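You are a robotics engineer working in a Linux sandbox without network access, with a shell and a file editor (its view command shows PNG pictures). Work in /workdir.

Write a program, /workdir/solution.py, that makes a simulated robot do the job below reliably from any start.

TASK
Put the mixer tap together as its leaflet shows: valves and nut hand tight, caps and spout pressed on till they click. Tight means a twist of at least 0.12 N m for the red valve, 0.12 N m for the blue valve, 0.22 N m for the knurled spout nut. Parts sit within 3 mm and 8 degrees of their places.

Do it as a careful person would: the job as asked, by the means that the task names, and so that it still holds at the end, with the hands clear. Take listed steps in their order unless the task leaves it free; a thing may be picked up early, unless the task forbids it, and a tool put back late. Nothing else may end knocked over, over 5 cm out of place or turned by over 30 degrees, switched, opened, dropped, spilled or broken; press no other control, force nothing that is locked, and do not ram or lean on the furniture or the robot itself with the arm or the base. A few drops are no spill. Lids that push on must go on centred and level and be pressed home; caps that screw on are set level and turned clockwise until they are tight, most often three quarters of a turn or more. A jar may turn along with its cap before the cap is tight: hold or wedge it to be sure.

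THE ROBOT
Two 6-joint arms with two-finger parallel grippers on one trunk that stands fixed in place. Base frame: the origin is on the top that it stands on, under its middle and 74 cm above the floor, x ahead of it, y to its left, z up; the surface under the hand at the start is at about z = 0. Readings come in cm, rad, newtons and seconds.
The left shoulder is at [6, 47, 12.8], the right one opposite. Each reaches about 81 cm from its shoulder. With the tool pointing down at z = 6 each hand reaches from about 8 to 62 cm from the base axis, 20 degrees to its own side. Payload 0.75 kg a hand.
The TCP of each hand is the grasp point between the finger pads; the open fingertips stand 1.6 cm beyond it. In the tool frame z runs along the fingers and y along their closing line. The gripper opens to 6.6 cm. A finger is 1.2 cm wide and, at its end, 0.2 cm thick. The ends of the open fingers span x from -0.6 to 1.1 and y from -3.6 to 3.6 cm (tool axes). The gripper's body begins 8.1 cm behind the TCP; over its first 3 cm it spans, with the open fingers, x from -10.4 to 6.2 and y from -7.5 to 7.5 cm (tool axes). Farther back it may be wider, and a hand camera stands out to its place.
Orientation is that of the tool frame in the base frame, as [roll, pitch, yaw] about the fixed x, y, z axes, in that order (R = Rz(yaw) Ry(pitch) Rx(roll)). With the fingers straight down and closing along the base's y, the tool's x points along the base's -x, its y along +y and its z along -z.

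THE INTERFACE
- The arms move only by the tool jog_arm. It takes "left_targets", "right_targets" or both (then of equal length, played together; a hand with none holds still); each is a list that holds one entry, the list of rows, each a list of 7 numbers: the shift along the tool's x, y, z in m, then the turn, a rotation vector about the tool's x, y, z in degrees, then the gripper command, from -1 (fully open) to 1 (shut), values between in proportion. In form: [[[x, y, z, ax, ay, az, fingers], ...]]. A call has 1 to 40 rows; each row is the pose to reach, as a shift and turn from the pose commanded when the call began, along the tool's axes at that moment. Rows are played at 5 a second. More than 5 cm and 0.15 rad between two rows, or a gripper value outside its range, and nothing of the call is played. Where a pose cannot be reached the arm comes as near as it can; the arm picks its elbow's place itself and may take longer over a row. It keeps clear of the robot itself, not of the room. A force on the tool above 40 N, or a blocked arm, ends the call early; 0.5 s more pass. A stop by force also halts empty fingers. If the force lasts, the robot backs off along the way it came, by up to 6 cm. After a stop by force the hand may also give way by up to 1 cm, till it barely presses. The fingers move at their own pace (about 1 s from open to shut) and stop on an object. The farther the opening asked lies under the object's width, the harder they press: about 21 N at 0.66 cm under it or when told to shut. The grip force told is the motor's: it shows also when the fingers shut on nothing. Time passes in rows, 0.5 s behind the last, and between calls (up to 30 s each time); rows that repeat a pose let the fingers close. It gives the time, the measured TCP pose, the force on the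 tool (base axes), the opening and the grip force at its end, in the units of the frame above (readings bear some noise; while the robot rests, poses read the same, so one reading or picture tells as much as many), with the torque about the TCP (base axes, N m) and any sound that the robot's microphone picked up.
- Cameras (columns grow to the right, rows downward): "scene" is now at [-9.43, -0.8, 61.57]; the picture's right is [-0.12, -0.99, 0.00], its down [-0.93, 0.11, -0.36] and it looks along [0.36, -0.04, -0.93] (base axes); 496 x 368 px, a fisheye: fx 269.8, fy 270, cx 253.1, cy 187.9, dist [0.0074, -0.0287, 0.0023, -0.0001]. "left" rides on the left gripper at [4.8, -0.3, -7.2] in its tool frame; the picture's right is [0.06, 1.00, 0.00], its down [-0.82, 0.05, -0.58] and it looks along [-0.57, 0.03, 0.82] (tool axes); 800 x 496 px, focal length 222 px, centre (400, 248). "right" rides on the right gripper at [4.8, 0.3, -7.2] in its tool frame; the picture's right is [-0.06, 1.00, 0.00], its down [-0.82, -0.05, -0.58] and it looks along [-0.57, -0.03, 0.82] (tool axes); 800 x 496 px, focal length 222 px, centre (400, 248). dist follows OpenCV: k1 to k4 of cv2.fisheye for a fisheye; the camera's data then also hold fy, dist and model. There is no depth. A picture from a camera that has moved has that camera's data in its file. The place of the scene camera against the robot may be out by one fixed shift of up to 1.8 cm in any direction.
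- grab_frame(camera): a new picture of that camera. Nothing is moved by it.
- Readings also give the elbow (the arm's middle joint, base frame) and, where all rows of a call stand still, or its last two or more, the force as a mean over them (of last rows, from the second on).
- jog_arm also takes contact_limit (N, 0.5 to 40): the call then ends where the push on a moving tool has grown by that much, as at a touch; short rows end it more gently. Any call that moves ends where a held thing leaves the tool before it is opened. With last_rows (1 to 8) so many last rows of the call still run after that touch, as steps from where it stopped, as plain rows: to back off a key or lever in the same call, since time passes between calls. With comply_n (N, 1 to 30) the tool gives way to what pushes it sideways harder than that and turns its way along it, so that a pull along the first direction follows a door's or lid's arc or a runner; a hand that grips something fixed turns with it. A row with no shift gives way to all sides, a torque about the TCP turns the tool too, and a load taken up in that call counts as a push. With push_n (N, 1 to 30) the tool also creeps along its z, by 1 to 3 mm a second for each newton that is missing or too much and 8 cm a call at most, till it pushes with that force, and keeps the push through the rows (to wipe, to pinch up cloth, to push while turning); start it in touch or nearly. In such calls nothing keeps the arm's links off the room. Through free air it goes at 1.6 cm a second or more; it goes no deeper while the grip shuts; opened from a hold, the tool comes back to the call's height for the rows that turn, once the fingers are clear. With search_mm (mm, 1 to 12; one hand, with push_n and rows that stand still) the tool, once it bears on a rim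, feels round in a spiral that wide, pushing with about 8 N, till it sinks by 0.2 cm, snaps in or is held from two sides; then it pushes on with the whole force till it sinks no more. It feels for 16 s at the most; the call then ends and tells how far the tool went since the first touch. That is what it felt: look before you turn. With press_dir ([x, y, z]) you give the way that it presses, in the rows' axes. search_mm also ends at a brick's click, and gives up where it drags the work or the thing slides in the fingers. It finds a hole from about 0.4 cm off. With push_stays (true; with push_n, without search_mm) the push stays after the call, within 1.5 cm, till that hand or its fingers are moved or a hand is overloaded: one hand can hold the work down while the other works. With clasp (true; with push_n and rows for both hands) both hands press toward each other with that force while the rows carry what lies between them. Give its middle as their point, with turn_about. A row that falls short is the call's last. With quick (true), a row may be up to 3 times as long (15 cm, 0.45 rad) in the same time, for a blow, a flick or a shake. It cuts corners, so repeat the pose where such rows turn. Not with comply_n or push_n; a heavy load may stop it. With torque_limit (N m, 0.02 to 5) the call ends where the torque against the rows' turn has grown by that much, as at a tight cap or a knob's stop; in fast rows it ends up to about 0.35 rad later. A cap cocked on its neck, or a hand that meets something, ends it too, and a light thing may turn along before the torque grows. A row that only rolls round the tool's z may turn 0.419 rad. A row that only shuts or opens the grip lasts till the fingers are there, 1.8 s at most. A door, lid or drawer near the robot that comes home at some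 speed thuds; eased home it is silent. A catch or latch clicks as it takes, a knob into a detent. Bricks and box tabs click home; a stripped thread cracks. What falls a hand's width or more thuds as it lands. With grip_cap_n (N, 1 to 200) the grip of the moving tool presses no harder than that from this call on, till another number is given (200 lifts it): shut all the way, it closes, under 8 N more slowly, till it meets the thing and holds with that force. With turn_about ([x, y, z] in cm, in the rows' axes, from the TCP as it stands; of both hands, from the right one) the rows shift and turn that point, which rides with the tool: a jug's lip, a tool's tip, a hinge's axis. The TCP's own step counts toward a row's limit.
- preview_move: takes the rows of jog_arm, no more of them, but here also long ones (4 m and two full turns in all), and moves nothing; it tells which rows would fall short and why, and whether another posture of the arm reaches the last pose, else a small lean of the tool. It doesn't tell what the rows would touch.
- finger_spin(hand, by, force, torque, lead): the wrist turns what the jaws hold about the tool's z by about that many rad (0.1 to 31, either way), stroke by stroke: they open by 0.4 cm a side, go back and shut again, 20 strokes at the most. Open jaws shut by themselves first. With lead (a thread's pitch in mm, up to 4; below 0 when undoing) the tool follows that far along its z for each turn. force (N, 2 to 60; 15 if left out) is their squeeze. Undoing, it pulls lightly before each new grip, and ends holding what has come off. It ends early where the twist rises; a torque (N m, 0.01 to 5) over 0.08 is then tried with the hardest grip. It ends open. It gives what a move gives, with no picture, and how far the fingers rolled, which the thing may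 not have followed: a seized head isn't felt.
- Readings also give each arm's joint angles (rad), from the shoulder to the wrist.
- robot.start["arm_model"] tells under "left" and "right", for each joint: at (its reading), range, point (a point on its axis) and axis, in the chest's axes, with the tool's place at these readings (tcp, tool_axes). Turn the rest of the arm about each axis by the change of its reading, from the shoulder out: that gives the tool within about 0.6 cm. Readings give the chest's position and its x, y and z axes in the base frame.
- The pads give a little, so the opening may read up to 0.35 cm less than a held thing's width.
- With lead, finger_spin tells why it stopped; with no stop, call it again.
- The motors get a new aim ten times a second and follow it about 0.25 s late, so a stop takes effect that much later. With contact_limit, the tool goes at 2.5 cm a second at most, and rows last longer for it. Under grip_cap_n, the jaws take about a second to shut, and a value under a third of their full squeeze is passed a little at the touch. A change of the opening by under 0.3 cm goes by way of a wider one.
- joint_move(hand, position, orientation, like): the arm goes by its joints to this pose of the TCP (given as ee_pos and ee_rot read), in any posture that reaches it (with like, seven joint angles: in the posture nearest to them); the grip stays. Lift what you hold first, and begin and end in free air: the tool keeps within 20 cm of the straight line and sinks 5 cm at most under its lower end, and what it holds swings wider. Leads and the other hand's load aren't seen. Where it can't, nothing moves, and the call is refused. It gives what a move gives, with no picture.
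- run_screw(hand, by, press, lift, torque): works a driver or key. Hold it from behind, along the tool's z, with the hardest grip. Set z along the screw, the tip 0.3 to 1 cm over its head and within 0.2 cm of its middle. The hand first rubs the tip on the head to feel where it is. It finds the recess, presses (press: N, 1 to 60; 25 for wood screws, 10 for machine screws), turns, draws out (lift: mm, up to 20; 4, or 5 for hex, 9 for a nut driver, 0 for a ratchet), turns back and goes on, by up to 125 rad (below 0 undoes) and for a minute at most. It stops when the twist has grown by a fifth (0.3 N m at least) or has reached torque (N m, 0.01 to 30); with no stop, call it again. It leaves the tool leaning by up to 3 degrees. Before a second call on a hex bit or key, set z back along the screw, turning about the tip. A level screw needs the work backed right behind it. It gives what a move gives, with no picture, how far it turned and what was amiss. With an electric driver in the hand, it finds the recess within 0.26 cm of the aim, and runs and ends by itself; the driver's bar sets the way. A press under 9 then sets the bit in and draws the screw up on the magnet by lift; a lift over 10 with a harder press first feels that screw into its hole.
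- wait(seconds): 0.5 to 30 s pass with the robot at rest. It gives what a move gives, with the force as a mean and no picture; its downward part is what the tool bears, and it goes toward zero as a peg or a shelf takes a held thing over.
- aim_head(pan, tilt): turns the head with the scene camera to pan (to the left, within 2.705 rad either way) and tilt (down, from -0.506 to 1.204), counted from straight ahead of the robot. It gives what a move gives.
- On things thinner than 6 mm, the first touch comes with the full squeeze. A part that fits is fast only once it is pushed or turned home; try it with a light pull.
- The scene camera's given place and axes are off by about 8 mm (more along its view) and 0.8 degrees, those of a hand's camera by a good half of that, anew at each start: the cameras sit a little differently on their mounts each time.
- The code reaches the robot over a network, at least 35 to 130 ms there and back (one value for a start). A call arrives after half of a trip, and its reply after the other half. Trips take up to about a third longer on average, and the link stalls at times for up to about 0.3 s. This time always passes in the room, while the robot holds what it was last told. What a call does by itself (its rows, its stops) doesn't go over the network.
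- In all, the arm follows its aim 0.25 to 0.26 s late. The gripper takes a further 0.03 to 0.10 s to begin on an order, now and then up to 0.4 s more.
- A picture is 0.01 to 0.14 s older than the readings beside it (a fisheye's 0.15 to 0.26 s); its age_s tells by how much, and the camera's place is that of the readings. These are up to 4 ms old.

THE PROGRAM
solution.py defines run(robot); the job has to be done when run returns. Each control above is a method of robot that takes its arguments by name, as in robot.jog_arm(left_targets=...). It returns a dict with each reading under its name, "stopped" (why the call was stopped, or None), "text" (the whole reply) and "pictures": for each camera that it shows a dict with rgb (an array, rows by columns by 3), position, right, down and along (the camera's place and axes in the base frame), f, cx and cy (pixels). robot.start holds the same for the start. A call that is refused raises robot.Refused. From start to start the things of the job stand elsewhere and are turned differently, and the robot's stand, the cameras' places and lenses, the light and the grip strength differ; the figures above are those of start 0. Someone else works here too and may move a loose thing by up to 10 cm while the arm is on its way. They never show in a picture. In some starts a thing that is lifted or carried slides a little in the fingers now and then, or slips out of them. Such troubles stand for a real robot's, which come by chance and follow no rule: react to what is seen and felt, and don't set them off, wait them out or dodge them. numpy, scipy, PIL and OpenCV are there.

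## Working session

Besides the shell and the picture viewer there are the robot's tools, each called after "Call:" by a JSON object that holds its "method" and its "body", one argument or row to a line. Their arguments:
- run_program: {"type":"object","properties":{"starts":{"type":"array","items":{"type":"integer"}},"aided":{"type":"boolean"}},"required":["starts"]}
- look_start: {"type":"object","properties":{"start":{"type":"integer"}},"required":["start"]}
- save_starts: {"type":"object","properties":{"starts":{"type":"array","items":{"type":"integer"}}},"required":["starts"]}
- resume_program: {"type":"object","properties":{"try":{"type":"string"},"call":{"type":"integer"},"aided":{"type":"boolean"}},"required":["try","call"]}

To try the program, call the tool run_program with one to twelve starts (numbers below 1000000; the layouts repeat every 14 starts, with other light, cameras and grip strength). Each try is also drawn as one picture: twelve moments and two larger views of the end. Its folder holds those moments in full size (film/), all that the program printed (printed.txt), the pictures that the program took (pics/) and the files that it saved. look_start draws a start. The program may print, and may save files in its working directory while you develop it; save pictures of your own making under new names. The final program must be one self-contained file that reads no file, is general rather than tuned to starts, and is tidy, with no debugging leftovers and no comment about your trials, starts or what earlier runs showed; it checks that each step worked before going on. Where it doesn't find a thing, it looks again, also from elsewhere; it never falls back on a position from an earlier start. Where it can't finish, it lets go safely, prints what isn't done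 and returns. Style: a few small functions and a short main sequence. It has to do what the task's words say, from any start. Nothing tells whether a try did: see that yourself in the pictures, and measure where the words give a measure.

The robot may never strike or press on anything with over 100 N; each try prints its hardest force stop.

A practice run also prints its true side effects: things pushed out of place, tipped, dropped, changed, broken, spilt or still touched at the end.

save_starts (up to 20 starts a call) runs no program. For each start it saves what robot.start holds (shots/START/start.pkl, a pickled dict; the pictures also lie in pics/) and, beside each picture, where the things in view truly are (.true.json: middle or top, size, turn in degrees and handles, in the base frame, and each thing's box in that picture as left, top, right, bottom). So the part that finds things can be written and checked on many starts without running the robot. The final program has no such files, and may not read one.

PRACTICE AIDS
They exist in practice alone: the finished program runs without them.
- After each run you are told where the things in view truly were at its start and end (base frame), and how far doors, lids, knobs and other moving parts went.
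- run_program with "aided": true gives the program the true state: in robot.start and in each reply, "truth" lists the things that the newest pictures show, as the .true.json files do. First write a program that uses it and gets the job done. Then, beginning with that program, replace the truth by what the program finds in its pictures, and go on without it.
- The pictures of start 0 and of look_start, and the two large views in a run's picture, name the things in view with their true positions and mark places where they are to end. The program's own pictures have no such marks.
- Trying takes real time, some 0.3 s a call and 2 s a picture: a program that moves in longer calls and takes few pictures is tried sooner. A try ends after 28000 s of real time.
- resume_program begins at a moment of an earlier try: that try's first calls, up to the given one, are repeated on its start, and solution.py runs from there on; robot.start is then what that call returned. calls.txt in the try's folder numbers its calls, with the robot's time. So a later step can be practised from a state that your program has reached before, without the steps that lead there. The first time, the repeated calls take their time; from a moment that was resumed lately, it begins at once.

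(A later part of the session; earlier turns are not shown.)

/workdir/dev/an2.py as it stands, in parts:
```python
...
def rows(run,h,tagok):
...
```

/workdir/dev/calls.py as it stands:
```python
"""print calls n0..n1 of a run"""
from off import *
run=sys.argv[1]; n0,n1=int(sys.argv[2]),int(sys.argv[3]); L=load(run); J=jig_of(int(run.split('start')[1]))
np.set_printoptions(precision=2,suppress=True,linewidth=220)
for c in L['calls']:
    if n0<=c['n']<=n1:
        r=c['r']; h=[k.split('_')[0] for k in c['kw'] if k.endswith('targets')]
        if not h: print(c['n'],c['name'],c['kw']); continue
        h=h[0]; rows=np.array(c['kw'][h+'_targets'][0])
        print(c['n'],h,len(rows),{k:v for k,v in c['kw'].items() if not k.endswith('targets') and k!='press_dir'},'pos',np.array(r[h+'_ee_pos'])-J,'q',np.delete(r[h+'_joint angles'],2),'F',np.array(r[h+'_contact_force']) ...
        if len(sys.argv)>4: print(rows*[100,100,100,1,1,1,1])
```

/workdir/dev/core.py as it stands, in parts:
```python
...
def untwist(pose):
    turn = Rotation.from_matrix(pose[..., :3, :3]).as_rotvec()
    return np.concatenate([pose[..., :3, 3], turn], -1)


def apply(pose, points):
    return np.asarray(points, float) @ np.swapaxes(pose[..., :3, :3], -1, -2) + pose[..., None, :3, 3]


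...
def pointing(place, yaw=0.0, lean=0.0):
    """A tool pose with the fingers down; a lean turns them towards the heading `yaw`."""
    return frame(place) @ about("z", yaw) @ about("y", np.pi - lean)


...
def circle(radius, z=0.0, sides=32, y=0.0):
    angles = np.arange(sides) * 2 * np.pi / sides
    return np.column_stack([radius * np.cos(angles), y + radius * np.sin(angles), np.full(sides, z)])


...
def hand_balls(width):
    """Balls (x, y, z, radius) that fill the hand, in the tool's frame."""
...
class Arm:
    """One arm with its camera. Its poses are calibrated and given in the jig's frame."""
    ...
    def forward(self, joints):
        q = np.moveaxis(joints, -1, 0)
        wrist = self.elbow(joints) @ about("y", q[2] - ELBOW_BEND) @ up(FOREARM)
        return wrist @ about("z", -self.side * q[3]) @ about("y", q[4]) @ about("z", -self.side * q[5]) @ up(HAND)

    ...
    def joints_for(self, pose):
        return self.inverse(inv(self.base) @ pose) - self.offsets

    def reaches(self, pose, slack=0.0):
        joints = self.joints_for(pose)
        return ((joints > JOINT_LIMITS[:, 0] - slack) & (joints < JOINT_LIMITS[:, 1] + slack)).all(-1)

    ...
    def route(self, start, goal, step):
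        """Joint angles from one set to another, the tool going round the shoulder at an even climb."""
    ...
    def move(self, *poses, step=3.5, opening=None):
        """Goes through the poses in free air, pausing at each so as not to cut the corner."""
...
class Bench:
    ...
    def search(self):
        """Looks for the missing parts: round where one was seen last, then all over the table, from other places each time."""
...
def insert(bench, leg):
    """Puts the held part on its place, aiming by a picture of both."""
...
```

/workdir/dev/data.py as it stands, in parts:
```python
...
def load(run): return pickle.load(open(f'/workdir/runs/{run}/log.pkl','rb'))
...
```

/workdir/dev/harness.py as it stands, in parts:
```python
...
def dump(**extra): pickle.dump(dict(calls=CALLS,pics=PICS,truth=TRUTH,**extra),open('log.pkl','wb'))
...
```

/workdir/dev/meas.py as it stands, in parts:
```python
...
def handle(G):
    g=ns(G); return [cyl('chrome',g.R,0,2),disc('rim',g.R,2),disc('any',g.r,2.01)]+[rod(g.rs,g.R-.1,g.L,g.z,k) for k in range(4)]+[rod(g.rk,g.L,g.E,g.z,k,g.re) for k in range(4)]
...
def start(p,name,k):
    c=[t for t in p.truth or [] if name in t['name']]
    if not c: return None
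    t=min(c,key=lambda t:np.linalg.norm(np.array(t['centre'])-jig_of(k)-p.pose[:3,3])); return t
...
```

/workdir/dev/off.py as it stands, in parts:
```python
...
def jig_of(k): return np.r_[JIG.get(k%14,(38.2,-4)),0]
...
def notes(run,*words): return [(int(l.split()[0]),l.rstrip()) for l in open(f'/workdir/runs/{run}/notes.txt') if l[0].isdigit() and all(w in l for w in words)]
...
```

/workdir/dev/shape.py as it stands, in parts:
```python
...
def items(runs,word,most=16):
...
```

```bash
cd /workdir; cat runs/018*/notes.txt | grep " grip " | sed 's/[0-9]* [0-9]*s \([a-z]*\)[-+0-9]*: grip/\1/; s/[][]//g' | python -c "
import sys,collections,numpy as np
D=collections.defaultdict(list)
for l in sys.stdin: w=l.split(); D[w[0]].append(list(map(float,w[1:])))
for k,v in D.items(): v=np.array(v); print(k,len(v),v.mean(0).round(2),v.std(0).round(2),v[:,3].min(),v[:,3].max())"
for k in 2 25; do grep "handle-9" runs/018_start$k/notes.txt | grep -v "tap" | cut -c1-150 | sed 's/handle-9://' | tail -42 | head -38; done
```

```text
plate 16 [ 4.45 -0.01  0.   -0.05] [1.24 0.08 0.   0.1 ] -0.27 0.14
seat 27 [ 1.61 -0.03  0.   -0.08] [0.09 0.17 0.   0.15] -0.32 0.25
limiter 13 [ 1.58  0.03  0.   -0.1 ] [0.02 0.13 0.   0.19] -0.4 0.23
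ring 36 [3.23 0.04 0.   0.  ] [0.03 0.09 0.   0.  ] 0.0 0.0
valve 17 [ 2.29 -0.03  0.   -0.1 ] [0.01 0.09 0.   0.1 ] -0.38 0.04
nut 8 [ 4.3  -0.06  0.   -0.06] [0.05 0.03 0.   0.05] -0.14 0.02
shroud 20 [ 4.25 -0.02  0.   -0.12] [0.06 0.07 0.   0.08] -0.26 0.04
handle 23 [ 2.52  0.02  0.   -0.05] [0.13 0.13 0.   0.14] -0.29 0.43
cap 14 [ 2.06 -0.    0.   -0.03] [0.03 0.09 0.   0.08] -0.14 0.15
spout 6 [ 1.82 -0.03  0.   -0.11] [0.01 0.09 0.   0.06] -0.19 -0.02
579 924s  STEP cross handle -9.00
579 924s  LEG 3.62 right [-12.03 24.86 0.05] 26.00
584 938s  located 0.39 [-0.07 -0.06 0.03]
586 940s  located 0.38 [0.01 0.02 -0.05]
590 945s  again [-0.12 0.26 0.18] [-3.10 -11.30 -0.40]
591 946s  again [0.04 -0.25 -0.51] [4.20 11.80 -0.80]
593 948s  grip 2.06 [0.26 0.00 0.43]
596 954s  hold 0.36 134 [0.15 0.01 0.17 -0.02 -0.20 0.06] | true [1.90 1.60 13.30] tilt 1 yaw 0.00
599 959s  hop [0.03 0.05 11.46] | true [0.00 0.00 11.40] tilt 1 yaw 0.00
600 960s  step [0.08 0.09 10.79] | true [0.00 0.00 10.50] tilt 5 yaw 0.00
601 961s  step [0.11 0.10 10.14] | true [0.00 0.00 9.80] tilt 5 yaw 0.00
602 962s  step [0.10 0.09 9.81] | true [0.00 0.00 9.50] tilt 5 yaw 0.00
603 963s  step [0.07 0.08 8.90] | true [0.00 0.00 8.60] tilt 4 yaw 0.00
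609 967s  seen 0.32 [0.07 0.03 -0.04 0.39 -0.43 -9.48] | true [0.00 0.00 8.80] tilt 0 yaw -4.00
613 970s  seen 0.34 [0.10 0.01 -0.05 -0.40 -1.18 -7.22] | true [0.00 0.00 8.80] tilt 0 yaw -4.00
613 970s  TROUBLE the cross handle does not sit on its place
615 973s  LEG 0.71 right [0.10 -8.99 8.75] 1.26
617 975s  located 0.34 [0.00 -0.07 -0.08]
619 977s  located 0.38 [0.05 0.04 -0.15]
624 983s  grip 2.57 [-0.01 0.00 -0.08]
627 986s  hold 0.40 165 [-0.02 -0.01 -0.08 0.05 1.02 -0.13] | true [1.70 1.80 13.90] tilt 2 yaw 0.00
630 991s  hop [0.06 -0.08 11.43] | true [-0.10 -0.20 11.50] tilt 2 yaw 0.00
631 992s  step [0.10 0.07 10.80] | true [0.00 0.00 10.90] tilt 2 yaw 0.00
632 993s  step [0.12 0.08 10.18] | true [0.00 -0.10 10.20] tilt 2 yaw 0.00
633 994s  step [0.11 0.08 9.45] | true [0.00 0.00 9.50] tilt 2 yaw 0.00
634 995s  step [0.12 0.09 8.82] | true [0.00 0.00 8.90] tilt 2 yaw 0.00
640 999s  seen 0.30 [-0.04 0.20 1.37 -0.05 -0.35 1.62] | true [0.00 0.00 8.80] tilt 0 yaw 10.00
644 1002s  seen 0.35 [0.02 0.03 -0.08 -1.67 -1.09 9.34] | true [0.00 0.00 8.80] tilt 0 yaw 10.00
644 1002s  TROUBLE the cross handle does not sit on its place
646 1005s  LEG 0.74 right [0.02 -8.97 8.72] 2.00
648 1006s  located 0.40 [0.09 -0.03 -0.02]
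650 1008s  located 0.38 [0.02 -0.01 -0.17]
655 1014s  grip 2.56 [-0.02 0.00 -0.06]
658 1018s  hold 0.43 162 [-0.02 0.00 -0.10 -0.02 0.00 0.07] | true [1.70 1.70 14.00] tilt 2 yaw 0.00
661 1022s  hop [-0.00 0.04 11.37] | true [-0.10 -0.10 11.40] tilt 2 yaw 0.00
662 1023s  step [0.09 0.08 10.72] | true [0.00 -0.10 10.80] tilt 2 yaw 1.00
663 1024s  step [0.10 0.10 10.14] | true [0.00 -0.10 10.20] tilt 2 yaw 1.00
664 1025s  step [0.10 0.09 9.43] | true [0.00 -0.10 9.50] tilt 2 yaw 0.00
678 1108s  hold 0.24 157 [0.02 0.03 0.02 -0.02 0.62 0.14] | true [1.90 1.60 13.40] tilt 1 yaw -1.00
682 1113s  hop [-0.00 0.02 11.58] | true [0.30 0.30 11.60] tilt 1 yaw 0.00
686 1118s  hop [-0.16 -0.17 11.50] | true [0.20 0.10 11.50] tilt 0 yaw 0.00
690 1124s  hop [0.06 0.10 11.57] | true [0.40 0.40 11.60] tilt 1 yaw 0.00
694 1129s  hop [0.00 0.04 11.58] | true [0.30 0.30 11.60] tilt 0 yaw 0.00
698 1134s  hop [0.08 -0.14 11.57] | true [0.40 0.10 11.60] tilt 0 yaw 0.00
702 1140s  hop [-0.05 -0.11 11.60] | true [0.30 0.20 11.60] tilt 0 yaw 0.00
705 1143s  hold 0.22 158 [-0.06 0.02 -0.01 0.01 0.05 0.03] | true [2.20 1.90 13.50] tilt 0 yaw 0.00
709 1149s  hop [0.11 -0.01 11.67] | true [0.40 0.20 11.60] tilt 0 yaw 0.00
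713 1154s  hop [0.10 0.07 11.68] | true [0.40 0.30 11.60] tilt 0 yaw 0.00
717 1159s  hop [0.09 -0.17 11.67] | true [0.40 0.00 11.60] tilt 1 yaw 0.00
720 1163s  hop [-0.29 -0.15 11.38] | true [0.10 0.10 11.30] tilt 1 yaw 0.00
721 1164s  step [-0.29 -0.16 10.53] | true [0.00 0.10 10.50] tilt 1 yaw 0.00
722 1165s  step [-0.26 -0.14 9.87] | true [0.10 0.00 9.90] tilt 0 yaw 0.00
723 1166s  step [-0.25 -0.17 9.34] | true [0.10 0.10 9.30] tilt 0 yaw 0.00
724 1167s  step [-0.25 -0.16 8.84] | true [0.00 0.10 8.80] tilt 0 yaw 0.00
730 1173s  seen 0.31 [0.04 -0.12 -0.06 -0.02 -1.77 7.25] | true [0.00 0.00 8.80] tilt 0 yaw 6.00
734 1176s  seen 0.33 [0.08 -0.07 -0.07 -0.68 -3.21 7.29] | true [0.00 0.00 8.80] tilt 0 yaw 6.00
734 1176s  TROUBLE the cross handle does not sit on its place
736 1179s  LEG 0.82 right [-0.08 -8.93 8.73] 3.30
738 1180s  located 0.33 [-0.05 0.09 -0.04]
740 1182s  located 0.32 [-0.00 0.10 -0.09]
745 1189s  width 2.98
745 1189s  TROUBLE the fingers missed the cross handle
747 1192s  LEG 1.00 right [-0.13 -8.73 8.60] 4.37
749 1194s  located 0.41 [0.06 -0.03 -0.07]
751 1196s  located 0.40 [0.06 -0.00 -0.01]
756 1202s  width 3.50
756 1202s  TROUBLE the fingers missed the cross handle
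758 1206s  LEG 1.09 right [-0.01 -8.77 8.52] 3.46
760 1207s  located 0.39 [-0.12 -0.01 -0.04]
762 1209s  located 0.39 [0.05 -0.02 0.09]
767 1215s  grip 2.69 [-0.15 0.00 -0.11]
770 1219s  hold 0.40 164 [0.04 -0.01 0.00 0.02 2.38 0.02] | true [1.80 1.60 13.60] tilt 2 yaw -1.00
774 1225s  hop [0.06 0.14 11.53] | true [0.00 0.10 11.50] tilt 2 yaw 0.00
778 1230s  hop [-0.19 -0.14 11.50] | true [-0.20 -0.20 11.50] tilt 2 yaw 0.00
782 1236s  hop [0.03 0.02 11.32] | true [0.00 -0.10 11.30] tilt 2 yaw 0.00
783 1237s  step [-0.00 0.05 10.61] | true [0.00 0.00 10.60] tilt 2 yaw 0.00
```

```bash
cd /workdir/dev; export OMP_NUM_THREADS=1; python - <<'E'
from off import *
for d in sorted(glob.glob('/workdir/runs/018*')):
    run=os.path.basename(d); J=jig_of(int(run.split('start')[1])); N=[(n,l) for n,l in notes(run,'handle') ]
    if not N: continue
    L=load(run); byn={c['n']:c for c in L['calls']}
    for (n,l),(n2,l2) in zip(N,N[1:]):
        if ' step ' in l and ' tap ' in l2:
            y=float(re.search(r'handle([-+]\d)',l)[1]); out=[]
            for k in range(n-1,n+7):
                T=[t for t in byn[k]['r'].get('truth',[]) if t['name']=='cross handle' and np.linalg.norm((np.array(t['centre'])-J)[:2]-(0,y))<1]
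                out.append(T[0]['yaw'] if T else None)
            leg=[x for m,x in N if 'LEG' in x and m<n][-1]; g=[x for m,x in N if ' grip ' in x and m<n][-1]
            print(run[4:],n,y,out,'lean',leg.split()[-1],g.split('grip')[1],'w',byn[n+1]['r'][leg.split()[5]+'_width'] if leg.split()[5] in('left','right') else '',l.split('step')[1][:20])
E
```

```text
Traceback (most recent call last):
  File "<stdin>", line 8, in <module>
NameError: name 're' is not defined. Did you mean: 'rz'? Or did you forget to import 're'?
```

```bash
cd /workdir/dev; export OMP_NUM_THREADS=1; cat > yaws.py <<'E'
"""true yaw of the handles round the release"""
from off import *
import re
for d in sorted(glob.glob(f'/workdir/runs/{sys.argv[1]}*')):
    run=os.path.basename(d); J=jig_of(int(run.split('start')[1])); N=[(n,l) for n,l in notes(run,'handle') ]
    if not N: continue
    L=load(run); byn={c['n']:c for c in L['calls']}
    for (n,l),(n2,l2) in zip(N,N[1:]):
        if ' step ' in l and ' tap ' in l2:
            y=float(re.search(r'handle([-+]\d)',l)[1]); out=[]
            for k in range(n-1,n+7):
                T=[t for t in byn[k]['r'].get('truth',[]) if t['name']=='cross handle' and np.linalg.norm((np.array(t['centre'])-J)[:2]-(0,y))<1]
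                out.append(round(T[0]['yaw']) if T else None)
            leg=[x for m,x in N if 'LEG' in x and m<n][-1]; g=[x for m,x in N if ' grip ' in x and m<n][-1]
            print(run[4:],n,y,out,'lean',leg.split()[-1],g.split('grip')[1],l.split('step')[1][:20])
E
python yaws.py 018
```

```text
start0 558 9.0 [179, 179, 179, 179, 179, 179, 179, 179] lean 0.00  2.53 [-0.02 0.00 -0.10]  [-0.02 0.05 9.07] |
start0 584 -9.0 [91, 90, 91, 91, 91, 91, 91, 91] lean 10.00  2.62 [-0.17 0.00 -0.29]  [0.09 -0.00 8.78] |
start10 703 9.0 [-180, -180, 180, 180, 180, 180, 180, 180] lean 0.00  2.56 [-0.01 0.00 -0.02]  [0.05 -0.02 8.81] |
start10 752 -9.0 [-90, -90, -88, -88, -88, -88, -88, -88] lean None  2.49 [0.00 0.00 -0.03]  [0.08 0.11 8.78] | 
start15 651 9.0 [-1, 0, -1, -2, -2, -2, -2, -2] lean 0.00  2.41 [0.26 0.00 0.12]  [0.09 0.13 8.78] | 
start15 699 -9.0 [-91, -90, -90, -90, -90, -90, -90, -90] lean None  2.58 [0.01 0.00 -0.11]  [-0.01 0.08 8.81] |
start2 573 9.0 [0, 0, -2, -2, -2, -2, -2, -2] lean 0.00  2.48 [0.00 0.00 -0.16]  [-0.02 -0.00 8.86] 
start2 603 -9.0 [0, 0, -4, -4, -4, -4, -4, -4] lean 26.00  2.06 [0.26 0.00 0.43]  [0.07 0.08 8.90] | 
start2 634 -9.0 [0, 0, 1, -4, -4, -4, 10, 10] lean 1.26  2.57 [-0.01 0.00 -0.08]  [0.12 0.09 8.82] | 
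start2 665 -9.0 [0, 1, 1, 0, 0, 0, 0, 0] lean 2.00  2.56 [-0.02 0.00 -0.06]  [0.09 0.08 8.85] | 
start25 638 9.0 [89, 90, 88, 87, 87, 87, 87, 87] lean 0.00  2.41 [0.02 0.00 -0.14]  [0.07 -0.12 9.03] |
start25 724 -9.0 [0, 0, 2, 6, 6, 6, 6, 6] lean None  2.42 [0.38 0.00 0.08]  [-0.25 -0.16 8.84] 
start25 786 -9.0 [0, 0, 1, 1, 1, 1, 1, 1] lean 3.46  2.69 [-0.15 0.00 -0.11]  [0.02 0.07 8.72] | 
start3 610 9.0 [179, 179, -180, -180, -180, -180, -180, -180] lean 0.00  2.47 [0.03 0.00 -0.07]  [0.02 -0.08 9.00] |
start3 654 -9.0 [90, 91, 91, 91, 91, 91, 91, 91] lean None  2.74 [0.06 0.00 0.17]  [0.08 0.16 8.87] | 
start7 702 9.0 [90, 90, 89, 89, 89, 89, 89, 89] lean 10.00  2.50 [0.00 0.00 0.02]  [0.06 -0.07 8.87] |
start7 729 -9.0 [0, 0, 0, 2, 2, 2, 2, 2] lean 0.01  2.70 [0.00 0.00 -0.15]  [0.05 0.05 8.90] | 
start9 571 9.0 [0, 0, 2, 2, 2, 2, 2, 2] lean 10.00  2.41 [-0.00 0.00 0.02]  [-0.03 0.00 9.04] |
start9 599 -9.0 [90, 90, 92, 92, 92, 92, 92, 92] lean 9.99  2.57 [-0.14 0.00 -0.20]  [-0.01 0.09 8.78] |
```

```bash
cd /workdir/dev; export OMP_NUM_THREADS=1; cat > holdx.py <<'E'
"""true offset of a held part along the tool's x against the grip and hold notes"""
from off import *
import re
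word=sys.argv[2]
for d in sorted(glob.glob(f'/workdir/runs/{sys.argv[1]}*')):
    run=os.path.basename(d); N=notes(run,word)
    if not N: continue
    L=load(run); g=None; vec=lambda s:np.array(s.split(),float)
    for n,l in N:
        if ' grip ' in l: g=vec(re.search(r'\[(.*?)\]',l)[1]); w=l.split()[4]; h=None
        elif ' hold ' in l and g is not None and h is None: h=vec(re.search(r'\[(.*?)\]',l)[1]); q=l.split()[4]; tool=[p for p in L['pics'] if p['n']==n][0]['tool']
        elif ' hop ' in l and g is not None and h is not None:
            e,t=map(vec,re.findall(r'\[(.*?)\]',l)[:2]); err=(t-e)@tool[:3,:3]
            print(run[4:],n,'w',w,'grip x %.2f hold x %.2f q %s -> est %.2f true %.2f | y %.2f  z est %.2f true %.2f'%(g[0],h[0],q,g[0]+h[0],g[0]+h[0]+err[0],err[1],g[2]+h[2],g[2]+h[2]+err[2]),'lean %.0f'%np.degrees(np.arccos(-tool[2,2]))); g=None
E
python holdx.py 018 handle
```

```text
start0 555 w 2.53 grip x -0.02 hold x 0.03 q 0.33 -> est 0.01 true 0.04 | y -0.01  z est -0.08 true -0.14 lean 1
start0 580 w 2.62 grip x -0.17 hold x 0.13 q 0.35 -> est -0.04 true -0.03 | y 0.02  z est -0.21 true -0.18 lean 10
start10 700 w 2.56 grip x -0.01 hold x -0.03 q 0.37 -> est -0.04 true 0.00 | y 0.06  z est -0.04 true 0.01 lean 0
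start10 745 w 2.49 grip x 0.00 hold x -0.05 q 0.37 -> est -0.05 true 0.08 | y -0.02  z est 0.05 true -0.03 lean 0
start15 631 w 2.41 grip x 0.26 hold x -0.02 q 0.28 -> est 0.24 true 0.07 | y -0.03  z est -0.03 true -0.07 lean 0
start15 691 w 2.58 grip x 0.01 hold x -0.07 q 0.42 -> est -0.06 true 0.09 | y -0.02  z est -0.15 true -0.20 lean 0
start2 570 w 2.48 grip x 0.00 hold x 0.00 q 0.40 -> est 0.00 true 0.06 | y 0.02  z est -0.12 true -0.12 lean 0
start2 599 w 2.06 grip x 0.26 hold x 0.15 q 0.36 -> est 0.41 true 0.49 | y -0.02  z est 0.60 true 0.63 lean 26
start2 630 w 2.57 grip x -0.01 hold x -0.02 q 0.40 -> est -0.03 true 0.17 | y 0.03  z est -0.16 true -0.23 lean 2
start2 661 w 2.56 grip x -0.02 hold x -0.02 q 0.43 -> est -0.04 true 0.13 | y -0.03  z est -0.16 true -0.20 lean 3
start25 634 w 2.41 grip x 0.02 hold x 0.04 q 0.36 -> est 0.06 true 0.28 | y 0.06  z est 0.00 true -0.26 lean 0
start25 682 w 2.42 grip x 0.38 hold x 0.02 q 0.24 -> est 0.40 true -0.01 | y -0.01  z est 0.10 true 0.08 lean 0
start25 774 w 2.69 grip x -0.15 hold x 0.04 q 0.40 -> est -0.11 true -0.04 | y 0.02  z est -0.11 true -0.08 lean 4
start3 603 w 2.47 grip x 0.03 hold x -0.04 q 0.43 -> est -0.01 true 0.05 | y -0.15  z est -0.11 true -0.20 lean 0
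start3 649 w 2.74 grip x 0.06 hold x -0.12 q 0.28 -> est -0.06 true 0.10 | y -0.11  z est 0.15 true 0.04 lean 0
start7 698 w 2.50 grip x 0.00 hold x -0.03 q 0.37 -> est -0.03 true 0.10 | y 0.01  z est -0.11 true -0.07 lean 10
start7 725 w 2.70 grip x 0.00 hold x -0.05 q 0.30 -> est -0.05 true 0.01 | y 0.03  z est -0.16 true -0.11 lean 0
start9 568 w 2.41 grip x -0.00 hold x -0.01 q 0.34 -> est -0.01 true 0.02 | y -0.07  z est 0.12 true 0.11 lean 10
start9 595 w 2.57 grip x -0.14 hold x 0.09 q 0.40 -> est -0.05 true 0.01 | y -0.12  z est -0.22 true -0.32 lean 10
```

```bash
cd /workdir; sed -n 75,140p runs/018_start20/notes.txt | grep -v "tap\|located" | cut -c1-170 | head -30; cd dev; python - <<'E'
from off import *
L=load('018_start20'); J=jig_of(20)
for c in L['calls']:
    if c['n'] in (180,181,183,185,187,205,208,209,210,211,212,213,214,224,228,233,244,262):
        print(c['n'],[((np.array(t['centre'])-J).round(1).tolist(),t['tilt']) for t in c['r'].get('truth',[]) if t['name']=='valve seat'])
E
python calls.py 018_start20 205 213 | cut -c1-200
```

```text
262 461s seat+9: LEG 53.36 left [1.55 12.24 4.66] 68.01
262 461s seat+9: to table 7.97 left [-26.13 17.50 0.63] 48.01
271 505s seat+9: TROUBLE the hand does not get down to the valve seat
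273 508s seat+9: LEG 81.80 left [1.70 11.35 4.63] 68.35
273 508s seat+9: to table 25.25 left [-26.60 17.16 3.41] 62.35
276 518s seat+9: TROUBLE the valve seat is not where it was
290 538s seat+9: found valve seat 0.28 [-19.83 -26.75 0.87] 90.00
290 538s seat+9: LEG 128.06 right [-19.83 -26.75 0.87] 60.00
290 538s seat+9: to table 19.31 right [-23.26 -12.45 0.63] 48.00
301 583s seat+9: grip 2.04 [-0.08 0.00 -0.02]
305 592s seat+9: hold 0.23 47 [0.14 0.00 0.04 0.00 0.21 -0.00] | true [0.10 0.10 5.50] tilt 24 yaw -76.00
309 597s seat+9: TROUBLE the valve seat has been turned over
180 [([0.1, 9.0, 6.6], 2), ([16.4, 5.5, 0.7], 0)]
181 [([-0.1, 9.1, 4.3], 0), ([16.4, 5.5, 0.7], 0)]
183 [([-0.1, 9.1, 4.3], 0), ([16.4, 5.5, 0.7], 0)]
185 [([-0.1, 9.1, 4.3], 0), ([16.4, 5.5, 0.7], 0)]
187 [([-0.1, 9.1, 4.3], 0), ([16.4, 5.5, 0.7], 0)]
205 [([-0.1, 9.1, 4.3], 0), ([-1.7, 7.1, 9.6], 1)]
208 [([-0.1, 9.1, 4.3], 0), ([0.2, 8.9, 7.1], 2)]
209 [([-0.1, 9.1, 4.3], 0), ([0.1, 8.9, 7.0], 2)]
210 [([-0.1, 9.1, 4.3], 0), ([0.1, 9.1, 6.5], 24)]
211 [([-0.1, 9.1, 4.3], 0), ([0.1, 9.1, 6.5], 24)]
212 [([-0.1, 9.1, 4.3], 0), ([0.1, 9.1, 6.5], 24)]
213 [([-0.1, 9.1, 4.3], 0), ([0.1, 9.1, 6.5], 24)]
214 [([-0.1, 9.1, 4.3], 0), ([0.1, 9.1, 6.5], 24)]
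224 [([-0.1, 9.1, 4.3], 0), ([0.1, 9.1, 6.5], 24)]
228 [([-0.1, 9.1, 4.3], 0), ([0.1, 9.1, 6.5], 24)]
233 [([-0.1, 9.1, 4.3], 0), ([0.1, 9.1, 6.5], 24)]
244 [([-0.1, 9.1, 4.3], 0), ([0.1, 9.1, 6.5], 24)]
262 [([-0.1, 9.1, 4.3], 0), ([0.1, 9.1, 6.5], 24)]
205 grab_frame {'camera': 'left'}
206 left 5 {} pos [-0.37  8.74 10.05] q [ 1.14  0.62  1.12 -0.34  1.52 -1.2 ] F [  3.8 -10.1   0.1] w 1.6 
207 left 2 {} pos [ 0.14  8.69 10.38] q [ 1.13  0.63  1.09 -0.34  1.54 -1.2 ] F [-4.1  8.  -2. ] w 1.6 
208 left 4 {} pos [0.   8.6  9.13] q [ 1.13  0.66  1.08 -0.33  1.54 -1.2 ] F [-1.7  7.   2.3] w 1.6 
209 left 4 {} pos [-0.01  8.61  9.11] q [ 1.13  0.66  1.08 -0.33  1.54 -1.2 ] F [-3.3  4.4  3.8] w 1.6 
210 left 3 {} pos [-0.44  8.7   9.73] q [ 1.14  0.63  1.11 -0.34  1.53 -1.19] F [ 0.3 -0.1  0.2] w 0.0 stopped in row 3 (left hand): the held thing left the tool; the comman
211 left 1 {} pos [-0.34  8.73  9.77] q [ 1.14  0.63  1.11 -0.34  1.53 -1.19] F [-0.3  2.1 -0.4] w 1.18 
212 left 8 {} pos [-0.64  8.7  14.86] q [ 1.14  0.6   1.   -0.34  1.66 -1.24] F [-0.1  0.9 -4.6] w 1.18 
213 left 16 {} pos [ 3.69  2.13 17.27] q [ 1.02  0.8   0.52 -0.03  1.67 -0.01] F [-7.4 10.  -3.6] w 6.62 
```

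```bash
cd /workdir; grep "ring-9" runs/018_start3/notes.txt | grep -v "tap" | cut -c1-140 | head -24; grep "cap-9" runs/018_start10/notes.txt | grep -v "tap" | cut -c1-140 | head -14; cd dev; python calls.py 018_start3 243 250 | cut -c1-150;  python calls.py 018_start10 794 804 | cut -c1-150
```

```text
239 383s ring-9: STEP seal ring -9.00
239 383s ring-9: LEG inf None [8.73 31.63 1.40] None
239 383s ring-9: to table 11.48 left [-26.00 9.00 0.00] 0.00
242 391s ring-9: located 0.57 [0.12 -0.06 0.06]
244 392s ring-9: located 0.55 [-0.00 0.01 -0.02]
249 402s ring-9: width 3.94
249 402s ring-9: TROUBLE the fingers missed the seal ring
251 407s ring-9: LEG inf None [8.84 31.57 1.43] None
251 407s ring-9: to table 11.72 left [-26.00 9.00 0.00] 0.00
253 410s ring-9: located 0.54 [-0.01 0.38 0.02]
255 411s ring-9: located 0.53 [0.01 0.01 0.02]
260 422s ring-9: width 3.81
260 422s ring-9: TROUBLE the fingers missed the seal ring
262 426s ring-9: LEG inf None [8.84 31.96 1.48] None
262 426s ring-9: to table 5.86 left [-26.00 9.00 0.00] 0.00
264 428s ring-9: located 0.57 [0.02 0.29 -0.00]
266 429s ring-9: located 0.55 [0.00 0.01 -0.04]
271 435s ring-9: grip 3.23 [0.06 0.00 0.00]
274 441s ring-9: hold 0.77 118 [-0.05 0.01 0.03 0.03 0.34 -0.03] | true [-26.00 -0.10 2.20] tilt 1 yaw -173.00
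283 460s ring-9: located 0.45 [-0.14 0.09 0.13]
285 462s ring-9: located 0.51 [0.01 0.00 0.11]
290 468s ring-9: grip 3.20 [0.05 0.00 0.00]
293 473s ring-9: hold 0.59 127 [-0.02 0.02 0.05 -0.06 0.80 0.02] | true [1.90 1.30 8.20] tilt 2 yaw 143.00
296 477s ring-9: hop [0.01 0.01 6.09] | true [0.00 0.00 6.10] tilt 2 yaw 143.00
784 1214s cap-9: STEP blue index cap -9.00
784 1214s cap-9: LEG 0.54 right [13.83 -8.44 -0.04] 0.00
786 1218s cap-9: located 0.68 [0.15 0.19 0.09]
788 1220s cap-9: located 0.69 [-0.01 0.00 0.04]
793 1227s cap-9: grip 2.09 [-0.10 0.00 -0.13]
796 1231s cap-9: hold 0.62 35 [-0.02 0.02 0.12 -0.01 -0.15 -0.00] | true [1.80 1.80 13.40] tilt 0 yaw -171.00
799 1236s cap-9: hop [0.13 0.20 11.44] | true [0.10 0.10 11.50] tilt 1 yaw -171.00
800 1238s cap-9: press  | true [0.20 0.20 11.10] tilt 9 yaw -170.00
801 1240s cap-9: press  | true [0.20 0.20 10.60] tilt 22 yaw -170.00
802 1242s cap-9: press  | true [0.20 0.20 10.60] tilt 22 yaw -169.00
803 1243s cap-9: TROUBLE the blue index cap did not go in
805 1247s cap-9: hold 0.66 36 [0.02 -0.02 0.08 0.01 -0.01 0.00] | true [-12.10 0.80 1.30] tilt 23 yaw -169.00
811 1255s cap-9: LEG 0.42 right [-12.08 -7.93 0.00] 0.00
813 1257s cap-9: located 0.62 [-0.20 -0.44 0.16]
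243 left 5 {} pos [ 9.   31.53  4.32] q [0.44 0.46 1.55 0.01 1.15 0.42] F [ 6.9 -2.8 -0.4] w 6.59 
244 grab_frame {'camera': 'left'}
245 left 2 {} pos [ 9.03 32.04  4.54] q [ 0.43  0.46  1.55 -0.01  1.16  0.42] F [ 5.1 -2.2 -2.2] w 6.59 
246 left 1 {} pos [ 9.06 32.07  4.6 ] q [ 0.43  0.46  1.55 -0.01  1.16  0.42] F [ 6.8 -3.4 -1.2] w 4.73 
247 left 3 {} pos [ 9.17 31.7   3.94] q [ 0.44  0.46  1.56 -0.    1.12  0.41] F [2.1 0.2 2.6] w 4.73 
248 left 3 {} pos [ 9.11 31.82  3.09] q [0.43 0.47 1.57 0.   1.1  0.41] F [-0.1 -1.3 13.4] w 4.73 
249 left 1 {} pos [ 9.12 32.2   3.09] q [0.43 0.47 1.57 0.   1.11 0.41] F [-3.2  4.5 14. ] w 3.94 
250 left 1 {} pos [ 9.14 32.27  3.1 ] q [0.42 0.47 1.57 0.   1.11 0.41] F [-1.2 -0.4  0.3] w 5.13 
794 right 2 {} pos [14.06 -7.84  3.58] q [ 0.5   0.68  1.19 -0.01  1.24 -0.04] F [-0.7 -0.1 -3.2] w 2.09 
795 right 13 {} pos [ 1.86 -6.83 15.31] q [ 0.66  0.24  1.51 -0.01  1.36 -0.15] F [0.8 0.6 2.4] w 2.09 
796 grab_frame {'camera': 'right'}
797 right 5 {} pos [-0.09 -8.76 14.62] q [ 0.66  0.14  1.67 -0.02  1.28 -0.14] F [4.8 4.5 0.8] w 2.09 
798 right 2 {} pos [-0.03 -8.59 14.28] q [ 0.66  0.15  1.67 -0.02  1.28 -0.14] F [-4.1 -4.1 -0.6] w 2.09 
799 right 4 {} pos [ 0.14 -8.42 13.23] q [ 0.66  0.18  1.66 -0.02  1.28 -0.14] F [-3.9 -3.   0.9] w 2.09 
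800 right 8 {'push_n': 5} pos [ 0.22 -8.38 13.1 ] q [ 0.66  0.18  1.67 -0.02  1.26 -0.14] F [-4.7 -5.9  6.3] w 2.09 
801 right 8 {'push_n': 8} pos [ 0.27 -8.34 12.84] q [ 0.66  0.18  1.67 -0.02  1.25 -0.14] F [-3.5 -3.1 12.4] w 2.08 
802 right 8 {'push_n': 11} pos [ 0.26 -8.34 12.81] q [ 0.66  0.18  1.67 -0.02  1.25 -0.14] F [-3.2 -2.7 13.3] w 2.08 
803 right 3 {} pos [ 0.29 -8.31 13.98] q [ 0.66  0.18  1.63 -0.02  1.31 -0.14] F [-1.7 -1.8 -2.2] w 2.08 
804 right 13 {} pos [-12.07  -7.68   3.63] q [ 0.9   0.08  2.15 -0.01  0.89  0.1 ] F [0.8 2.4 1. ] w 2.08 
```

```bash
cd /workdir; cp solution.py dev/wrapper_solution.py; cat solution.py; cat > solution.py <<'E'
import sys,pickle,re,time; sys.path.insert(0,'/workdir/dev')
from core import *
import os
def run(robot):
    k=int(re.findall(r'start(\d+)',os.getcwd())[0]); arm=Arm(robot,'right' if k%2==0 else 'left'); out=[]; rng=np.random.default_rng(k); t0=time.time()
    for a in (arm,Arm(robot,'left' if k%2==0 else 'right')): a.move(pointing((25, 38 * a.side, 28), -0.4 * a.side))
    here=arm.pose; zs=np.array([16,13,11,9,7,5.5,4,3,2,1,0.5]); n=0
    while time.time()-t0<240:
        r=rng.uniform(10,30); az=rng.uniform(-.6,2.3)*-arm.side; yaw=rng.uniform(-np.pi,np.pi); lean=np.radians(rng.choice([0,0,10,18,26,-10,-20,-34,44]))
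        p=arm.shoulder[:2]+r*np.array([np.cos(az),np.sin(az)]); P=pointing(np.c_[np.tile(p,(len(zs),1)),zs],yaw,lean)
        if not arm.reaches(P[[0,-2]]).all(): continue
        path=arm.route(arm.joints,arm.joints_for(P[0]),9.)[::-1][::2][::-1][-25:]
        T=untwist(inv(here)@np.vstack([arm.forward(path)[:-1],P])); rows=np.c_[T[:,:3]/100,np.degrees(T[:,3:]),np.zeros(len(T))]
        try: rep=robot.preview_move(**{arm.name+'_targets':[rows.tolist()]})
        except robot.Refused as e: print(e); continue
        out.append(dict(hand=arm.name,P=P,first=len(path)-1,text=rep['text'],q=arm.joints_for(P)))
        if n<2: print(rep['text'][:500])
        n+=1
    pickle.dump(out,open('probe.pkl','wb')); print(len(out))
E
```

```text
import sys; sys.path.insert(0,'/workdir/dev')
from wrap import run
```

Call:
{"method": "run_program", "body": {
  "starts": [0,1]
}}

```text
start 0: the program ran to its end; ended at 92 s after 642 calls; force stops 0; side effects: none; picture: runs/019_start0/film.png
truly, at the start (base frame, cm): cover plate middle [5.1, -15.7, 0.7], turned -164.0 degrees; valve seat middle [20.8, -32.0, 0.7], turned -116.0 degrees; seal ring middle [42.8, 27.4, 1.7], turned -94.0 degrees; valve seat middle [19.4, -5.2, 0.7], turned -65.0 degrees; seal ring middle [42.6, 22.2, 1.7], turned -95.0 degrees; flow limiter middle [23.1, 6.5, 0.7], turned 135.0 degrees; seal ring middle [42.2, 14.8, 1.7], turned -90.0 degrees; valve shroud middle [5.0, 23.1, 2.5], turned -180.0 degrees; cross handle middle [27.6, 26.6, 1.0], turned 172.0 degrees; valve shroud middle [27.3, 18.2, 2.5], turned -65.0 degrees; cross handle middle [44.6, -1.9, 1.0], turned 100.0 degrees; red valve middle [11.2, -3.1, 3.3], turned -10.0 degrees; red index cap middle [0.3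, -29.4, 0.6], turned -83.0 degrees; blue valve middle [49.5, -16.4, 3.3], turned 79.0 degrees; blue index cap middle [13.0, -26.8, 0.6], turned -113.0 degrees; knurled spout nut middle [40.2, -34.2, 1.6], turned -13.0 degrees
truly, at the end (base frame, cm): cover plate middle [5.1, -15.7, 0.7], turned -164.0 degrees; valve seat middle [20.8, -32.0, 0.7], turned -116.0 degrees; seal ring middle [42.8, 27.4, 1.7], turned -94.0 degrees; valve seat middle [19.4, -5.2, 0.7], turned -65.0 degrees; seal ring middle [42.6, 22.2, 1.7], turned -95.0 degrees; flow limiter middle [23.1, 6.5, 0.7], turned 135.0 degrees; seal ring middle [42.2, 14.8, 1.7], turned -90.0 degrees; valve shroud middle [5.0, 23.1, 2.5], turned -180.0 degrees; cross handle middle [27.6, 26.6, 1.0], turned 172.0 degrees; valve shroud middle [27.3, 18.2, 2.5], turned -65.0 degrees; cross handle middle [44.6, -1.9, 1.0], turned 100.0 degrees; red valve middle [11.2, -3.1, 3.3], turned -10.0 degrees; red index cap middle [0.3, -29.4, 0.6], turned -83.0 degrees; blue valve middle [49.5, -16.4, 3.3], turned 79.0 degrees; blue index cap middle [13.0, -26.8, 0.6], turned -113.0 degrees; knurled spout nut middle [40.2, -34.2, 1.6], turned -13.0 degrees
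every row is in reach
every row is in reach
640

start 1: the program ran to its end; ended at 59 s after 734 calls; force stops 0; side effects: none; picture: runs/019_start1/film.png
truly, at the start (base frame, cm): cover plate middle [16.2, -14.2, 0.7], turned 162.0 degrees; valve seat middle [53.2, 6.8, 0.7], turned 165.0 degrees; seal ring middle [47.2, 27.2, 1.7], turned -90.0 degrees; valve seat middle [62.4, 30.4, 0.7], turned 131.0 degrees; seal ring middle [47.2, 21.0, 1.7], turned -90.0 degrees; flow limiter middle [47.3, 3.0, 0.7], turned 166.0 degrees; seal ring middle [47.2, 14.8, 1.7], turned -90.0 degrees; valve shroud middle [25.4, 21.1, 2.5], turned 59.0 degrees; cross handle middle [26.2, 9.3, 1.0], turned 77.0 degrees; valve shroud middle [38.5, 19.0, 2.5], turned -120.0 degrees; cross handle middle [16.7, 24.6, 1.0], turned -49.0 degrees; red valve middle [11.7, -12.1, 4.6], turned -139.0 degrees; red index cap middle [29.0, -35.8, 0.6], turned -32.0 degrees; blue valve middle [49.2, -1.7, 3.3], turned -108.0 degrees; blue index cap middle [47.5, -13.4, 0.6], turned -92.0 degrees; knurled spout nut middle [40.1, -40.9, 1.6], turned -4.0 degrees
truly, at the end (base frame, cm): cover plate middle [16.2, -14.2, 0.7], turned 162.0 degrees; valve seat middle [53.2, 6.8, 0.7], turned 165.0 degrees; seal ring middle [47.2, 27.2, 1.7], turned -90.0 degrees; valve seat middle [62.4, 30.4, 0.7], turned 131.0 degrees; seal ring middle [47.2, 21.0, 1.7], turned -90.0 degrees; flow limiter middle [47.3, 3.0, 0.7], turned 166.0 degrees; seal ring middle [47.2, 14.8, 1.7], turned -90.0 degrees; valve shroud middle [25.4, 21.1, 2.5], turned 59.0 degrees; cross handle middle [26.2, 9.3, 1.0], turned 77.0 degrees; valve shroud middle [38.5, 19.0, 2.5], turned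 -120.0 degrees; cross handle middle [16.7, 24.6, 1.0], turned -49.0 degrees; red valve middle [11.7, -12.1, 4.6], turned -139.0 degrees; red index cap middle [29.0, -35.8, 0.6], turned -32.0 degrees; blue valve middle [49.2, -1.7, 3.3], turned -108.0 degrees; blue index cap middle [47.5, -13.4, 0.6], turned -92.0 degrees; knurled spout nut middle [40.1, -40.9, 1.6], turned -4.0 degrees
every row is in reach
left hand would fall short: row 19, 20, 21, 22 (row 19: the arm would meet the robot's body; short by 0.8 cm and 0.0 rad; no clear posture reaches the last pose from here; it does with the tool turned by [0.209, 0.035, 0.14] rad about the base axes)
732
```

```bash
cd /workdir; cp dev/wrapper_solution.py solution.py; cd dev; export OMP_NUM_THREADS=1; cat > /workdir/tmp/keep.py <<'E'
import sys; sys.path.insert(0,'/workdir/dev')
from off import *
import re,collections
O=pickle.load(open('/workdir/runs/019_start0/probe.pkl','rb'))+pickle.load(open('/workdir/runs/019_start1/probe.pkl','rb'))
why=collections.Counter(); R=[]
for o in O:
    m=re.search(r'fall short: row ([\d, ]+) \(row \d+: ([^;]*);',o['text']); why[m[2] if m else o['text'][:30]]+=1
    bad=np.zeros(len(o['P']),bool)
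    if m:
        rows=np.array([int(x) for x in m[1].split(',')])-1-o['first']
        if rows.min()<0: why['path']+=1; continue
        bad[rows]=True
    s=1 if o['hand']=='left' else -1
    for P,q,b in zip(o['P'],o['q'],bad): R.append((s,P,q,b,m[2] if m else ''))
if __name__=='__main__':
  print(why)
  im=np.full((900,900,3),255,'u1')
  for i in range(0,len(R),11):
    s,P,q,_,w=R[i]; nb=sum(r[3] for r in R[i:i+11]); x,y=P[0,3],P[1,3]*s
    c=(int(450-(y-40)*14),int(560-x*14)); col=(0,170,0) if nb==0 else (255,0,0) if 'body' in w else (0,0,255)
    cv2.circle(im,c,2+nb//2,col,1); d=P[:2,0]*(1,s); cv2.line(im,c,(int(c[0]-d[1]*8),int(c[1]-d[0]*8)),col,1)
  cv2.circle(im,(int(450-7*14),560-84),6,(0,0,0),-1); cv2.circle(im,(450+40*14,560),6,(0,0,0),-1)
  cv2.imwrite('/workdir/tmp/k.png',im[:,:,::-1])
E
python /workdir/tmp/keep.py
```

```text
Counter({'every row is in reach': 751, "the arm would meet the robot's body": 473, 'joint 6 at its end (1 is at the shoulder)': 148, 'path': 90})
```

View /workdir/tmp/k.png

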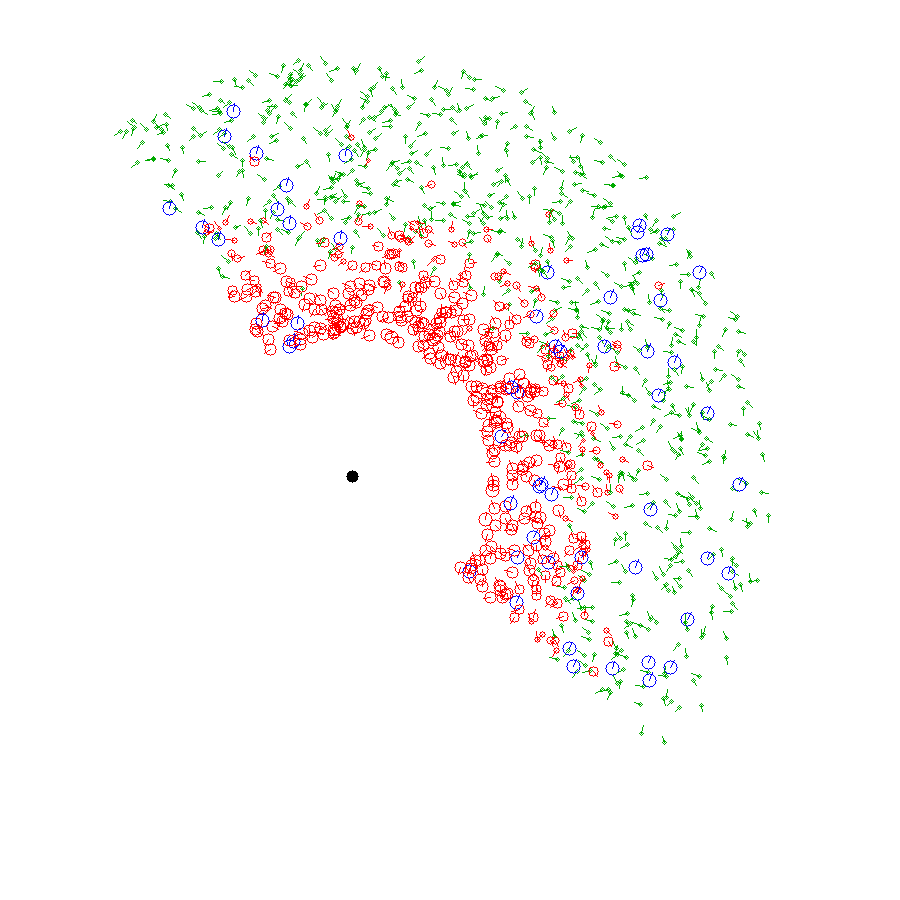

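```bash
cd /workdir/tmp; export OMP_NUM_THREADS=1; cat > keep2.py <<'E'
from keep import *
R=[r for r in R if r[4]=='' or 'body' in r[4]]
S=np.array([r[0] for r in R]); P=np.array([r[1] for r in R]); Q=np.array([r[2] for r in R]); B=np.array([r[3] for r in R])
ok=((Q>C.JOINT_LIMITS[:,0])&(Q<C.JOINT_LIMITS[:,1])).all(1); S,P,Q,B=S[ok],P[ok],Q[ok],B[ok]
print(len(B),B.mean())
sh=np.c_[np.full(len(S),6.),47.*S,np.zeros(len(S))]
def score(g):
    o=np.argsort(g); e=np.cumsum(~B[o])+(B.sum()-np.cumsum(B[o])); i=e.argmin(); return e[i]/len(B),g[o][i],np.quantile(g[B],[.98,.995,1]).round(2),np.quantile(g[~B],[0,.005,.02]).round(2)
hb=C.hand_balls(3.3); X=C.apply(P,hb[:,:3])-sh[:,None]
for H in (6,10,12.8,16,20,26):
    d=np.sqrt(X[...,0]**2+X[...,1]**2+np.maximum(X[...,2]-H,0)**2)-hb[:,3]; print('balls',H,score(d.min(1)))
d=np.linalg.norm(X-(0,0,12.8),axis=2)-hb[:,3]; print('sphere',score(d.min(1)))
for z in (0,-5,-10,-15,-20): 
    x=C.apply(P,[(0,0,z)])[:,0]-sh; print('axis pt',z,score(np.hypot(x[:,0],x[:,1])),score(np.linalg.norm(x-(0,0,12.8),axis=1))[:2])
print('elbow',score(-Q[:,2]))
from scipy.optimize import minimize
def gap(v):
    pts=np.array([(v[0],v[1],v[2]),(v[0],-v[1],v[2]),(v[3],0,v[4]),(v[5],0,v[6]),(0,0,v[7])]); r=np.r_[v[8],v[8],v[9],v[10],v[11]]
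    X=C.apply(P,pts)-sh[:,None]; return (np.sqrt(X[...,0]**2+X[...,1]**2+np.maximum(X[...,2]-v[12],0)**2+np.minimum(X[...,2]-v[13],0)**2)-r).min(1)
v0=np.array([0,6,-10,-8,-10,5,-9,-16,11,11,11,13,13,0.])
f=lambda v:np.logaddexp(0,gap(v)*np.where(B,1,-1)/.3).mean()
r=minimize(f,v0,method='L-BFGS-B'); print(r.x.round(1),score(gap(r.x)))
E
python keep2.py
```

```text
13455 0.23076923076923078
balls 6 (np.float64(0.06413972500929023), np.float64(11.543818062202671), array([12.46, 13.  , 14.46]), array([ 7.57,  9.32, 10.4 ]))
balls 10 (np.float64(0.08710516536603494), np.float64(9.810271943471637), array([11.93, 12.42, 13.8 ]), array([5.52, 7.48, 8.61]))
balls 12.8 (np.float64(0.10293571163136381), np.float64(9.465565094251264), array([11.91, 12.25, 13.64]), array([4.27, 6.43, 7.46]))
balls 16 (np.float64(0.12292827945001858), np.float64(8.56237997923348), array([11.87, 12.24, 13.63]), array([2.65, 5.08, 6.34]))
balls 20 (np.float64(0.13965068747677442), np.float64(8.545414023432041), array([11.87, 12.24, 13.63]), array([1.42, 3.41, 4.98]))
balls 26 (np.float64(0.14797473058342622), np.float64(8.559820687876709), array([11.87, 12.24, 13.63]), array([1.17, 2.58, 4.09]))
sphere (np.float64(0.10806391675956893), np.float64(9.467461943050488), array([12.44, 13.23, 14.36]), array([4.27, 6.43, 7.46]))
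axis pt 0 (np.float64(0.1325157933853586), np.float64(15.735672518238628), array([20.37, 22.96, 25.78]), array([10.05, 10.34, 11.41])) (np.float64(0.19375696767001116), np.float64(17.346509435654497))
axis pt -5 (np.float64(0.12991452991452992), np.float64(16.214539543276537), array([18.77, 20.74, 23.21]), array([ 9.26, 10.35, 11.4 ])) (np.float64(0.13905611296915646), np.float64(16.368140819413306))
axis pt -10 (np.float64(0.1406911928651059), np.float64(15.49891803702495), array([18.88, 19.52, 21.16]), array([ 8.51, 10.2 , 11.19])) (np.float64(0.1010776662950576), np.float64(15.595623507266692))
axis pt -15 (np.float64(0.15548123374210332), np.float64(16.04358778862751), array([20.73, 21.73, 22.55]), array([ 7.9 ,  9.31, 11.04])) (np.float64(0.09215904868078781), np.float64(17.672680410894447))
axis pt -20 (np.float64(0.16975102192493496), np.float64(15.495601746249413), array([23.31, 24.46, 25.7 ]), array([ 7.11,  8.87, 10.75])) (np.float64(0.10932738758825715), np.float64(19.776943033931992))
elbow (np.float64(0.10917874396135266), np.float64(-2.6755007493768264), array([-2.5 , -2.45, -2.39]), array([-2.99, -2.83, -2.75]))
[  0.    3.   -4.8  -5.2 -17.    0.2  -6.2 -16.1  16.   18.9   9.9  15.7   2.6   0. ] (np.float64(0.032107023411371234), np.float64(-0.15946261852651133), array([0.92, 1.47, 2.71]), array([-1.68, -0.68, -0.04]))
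```

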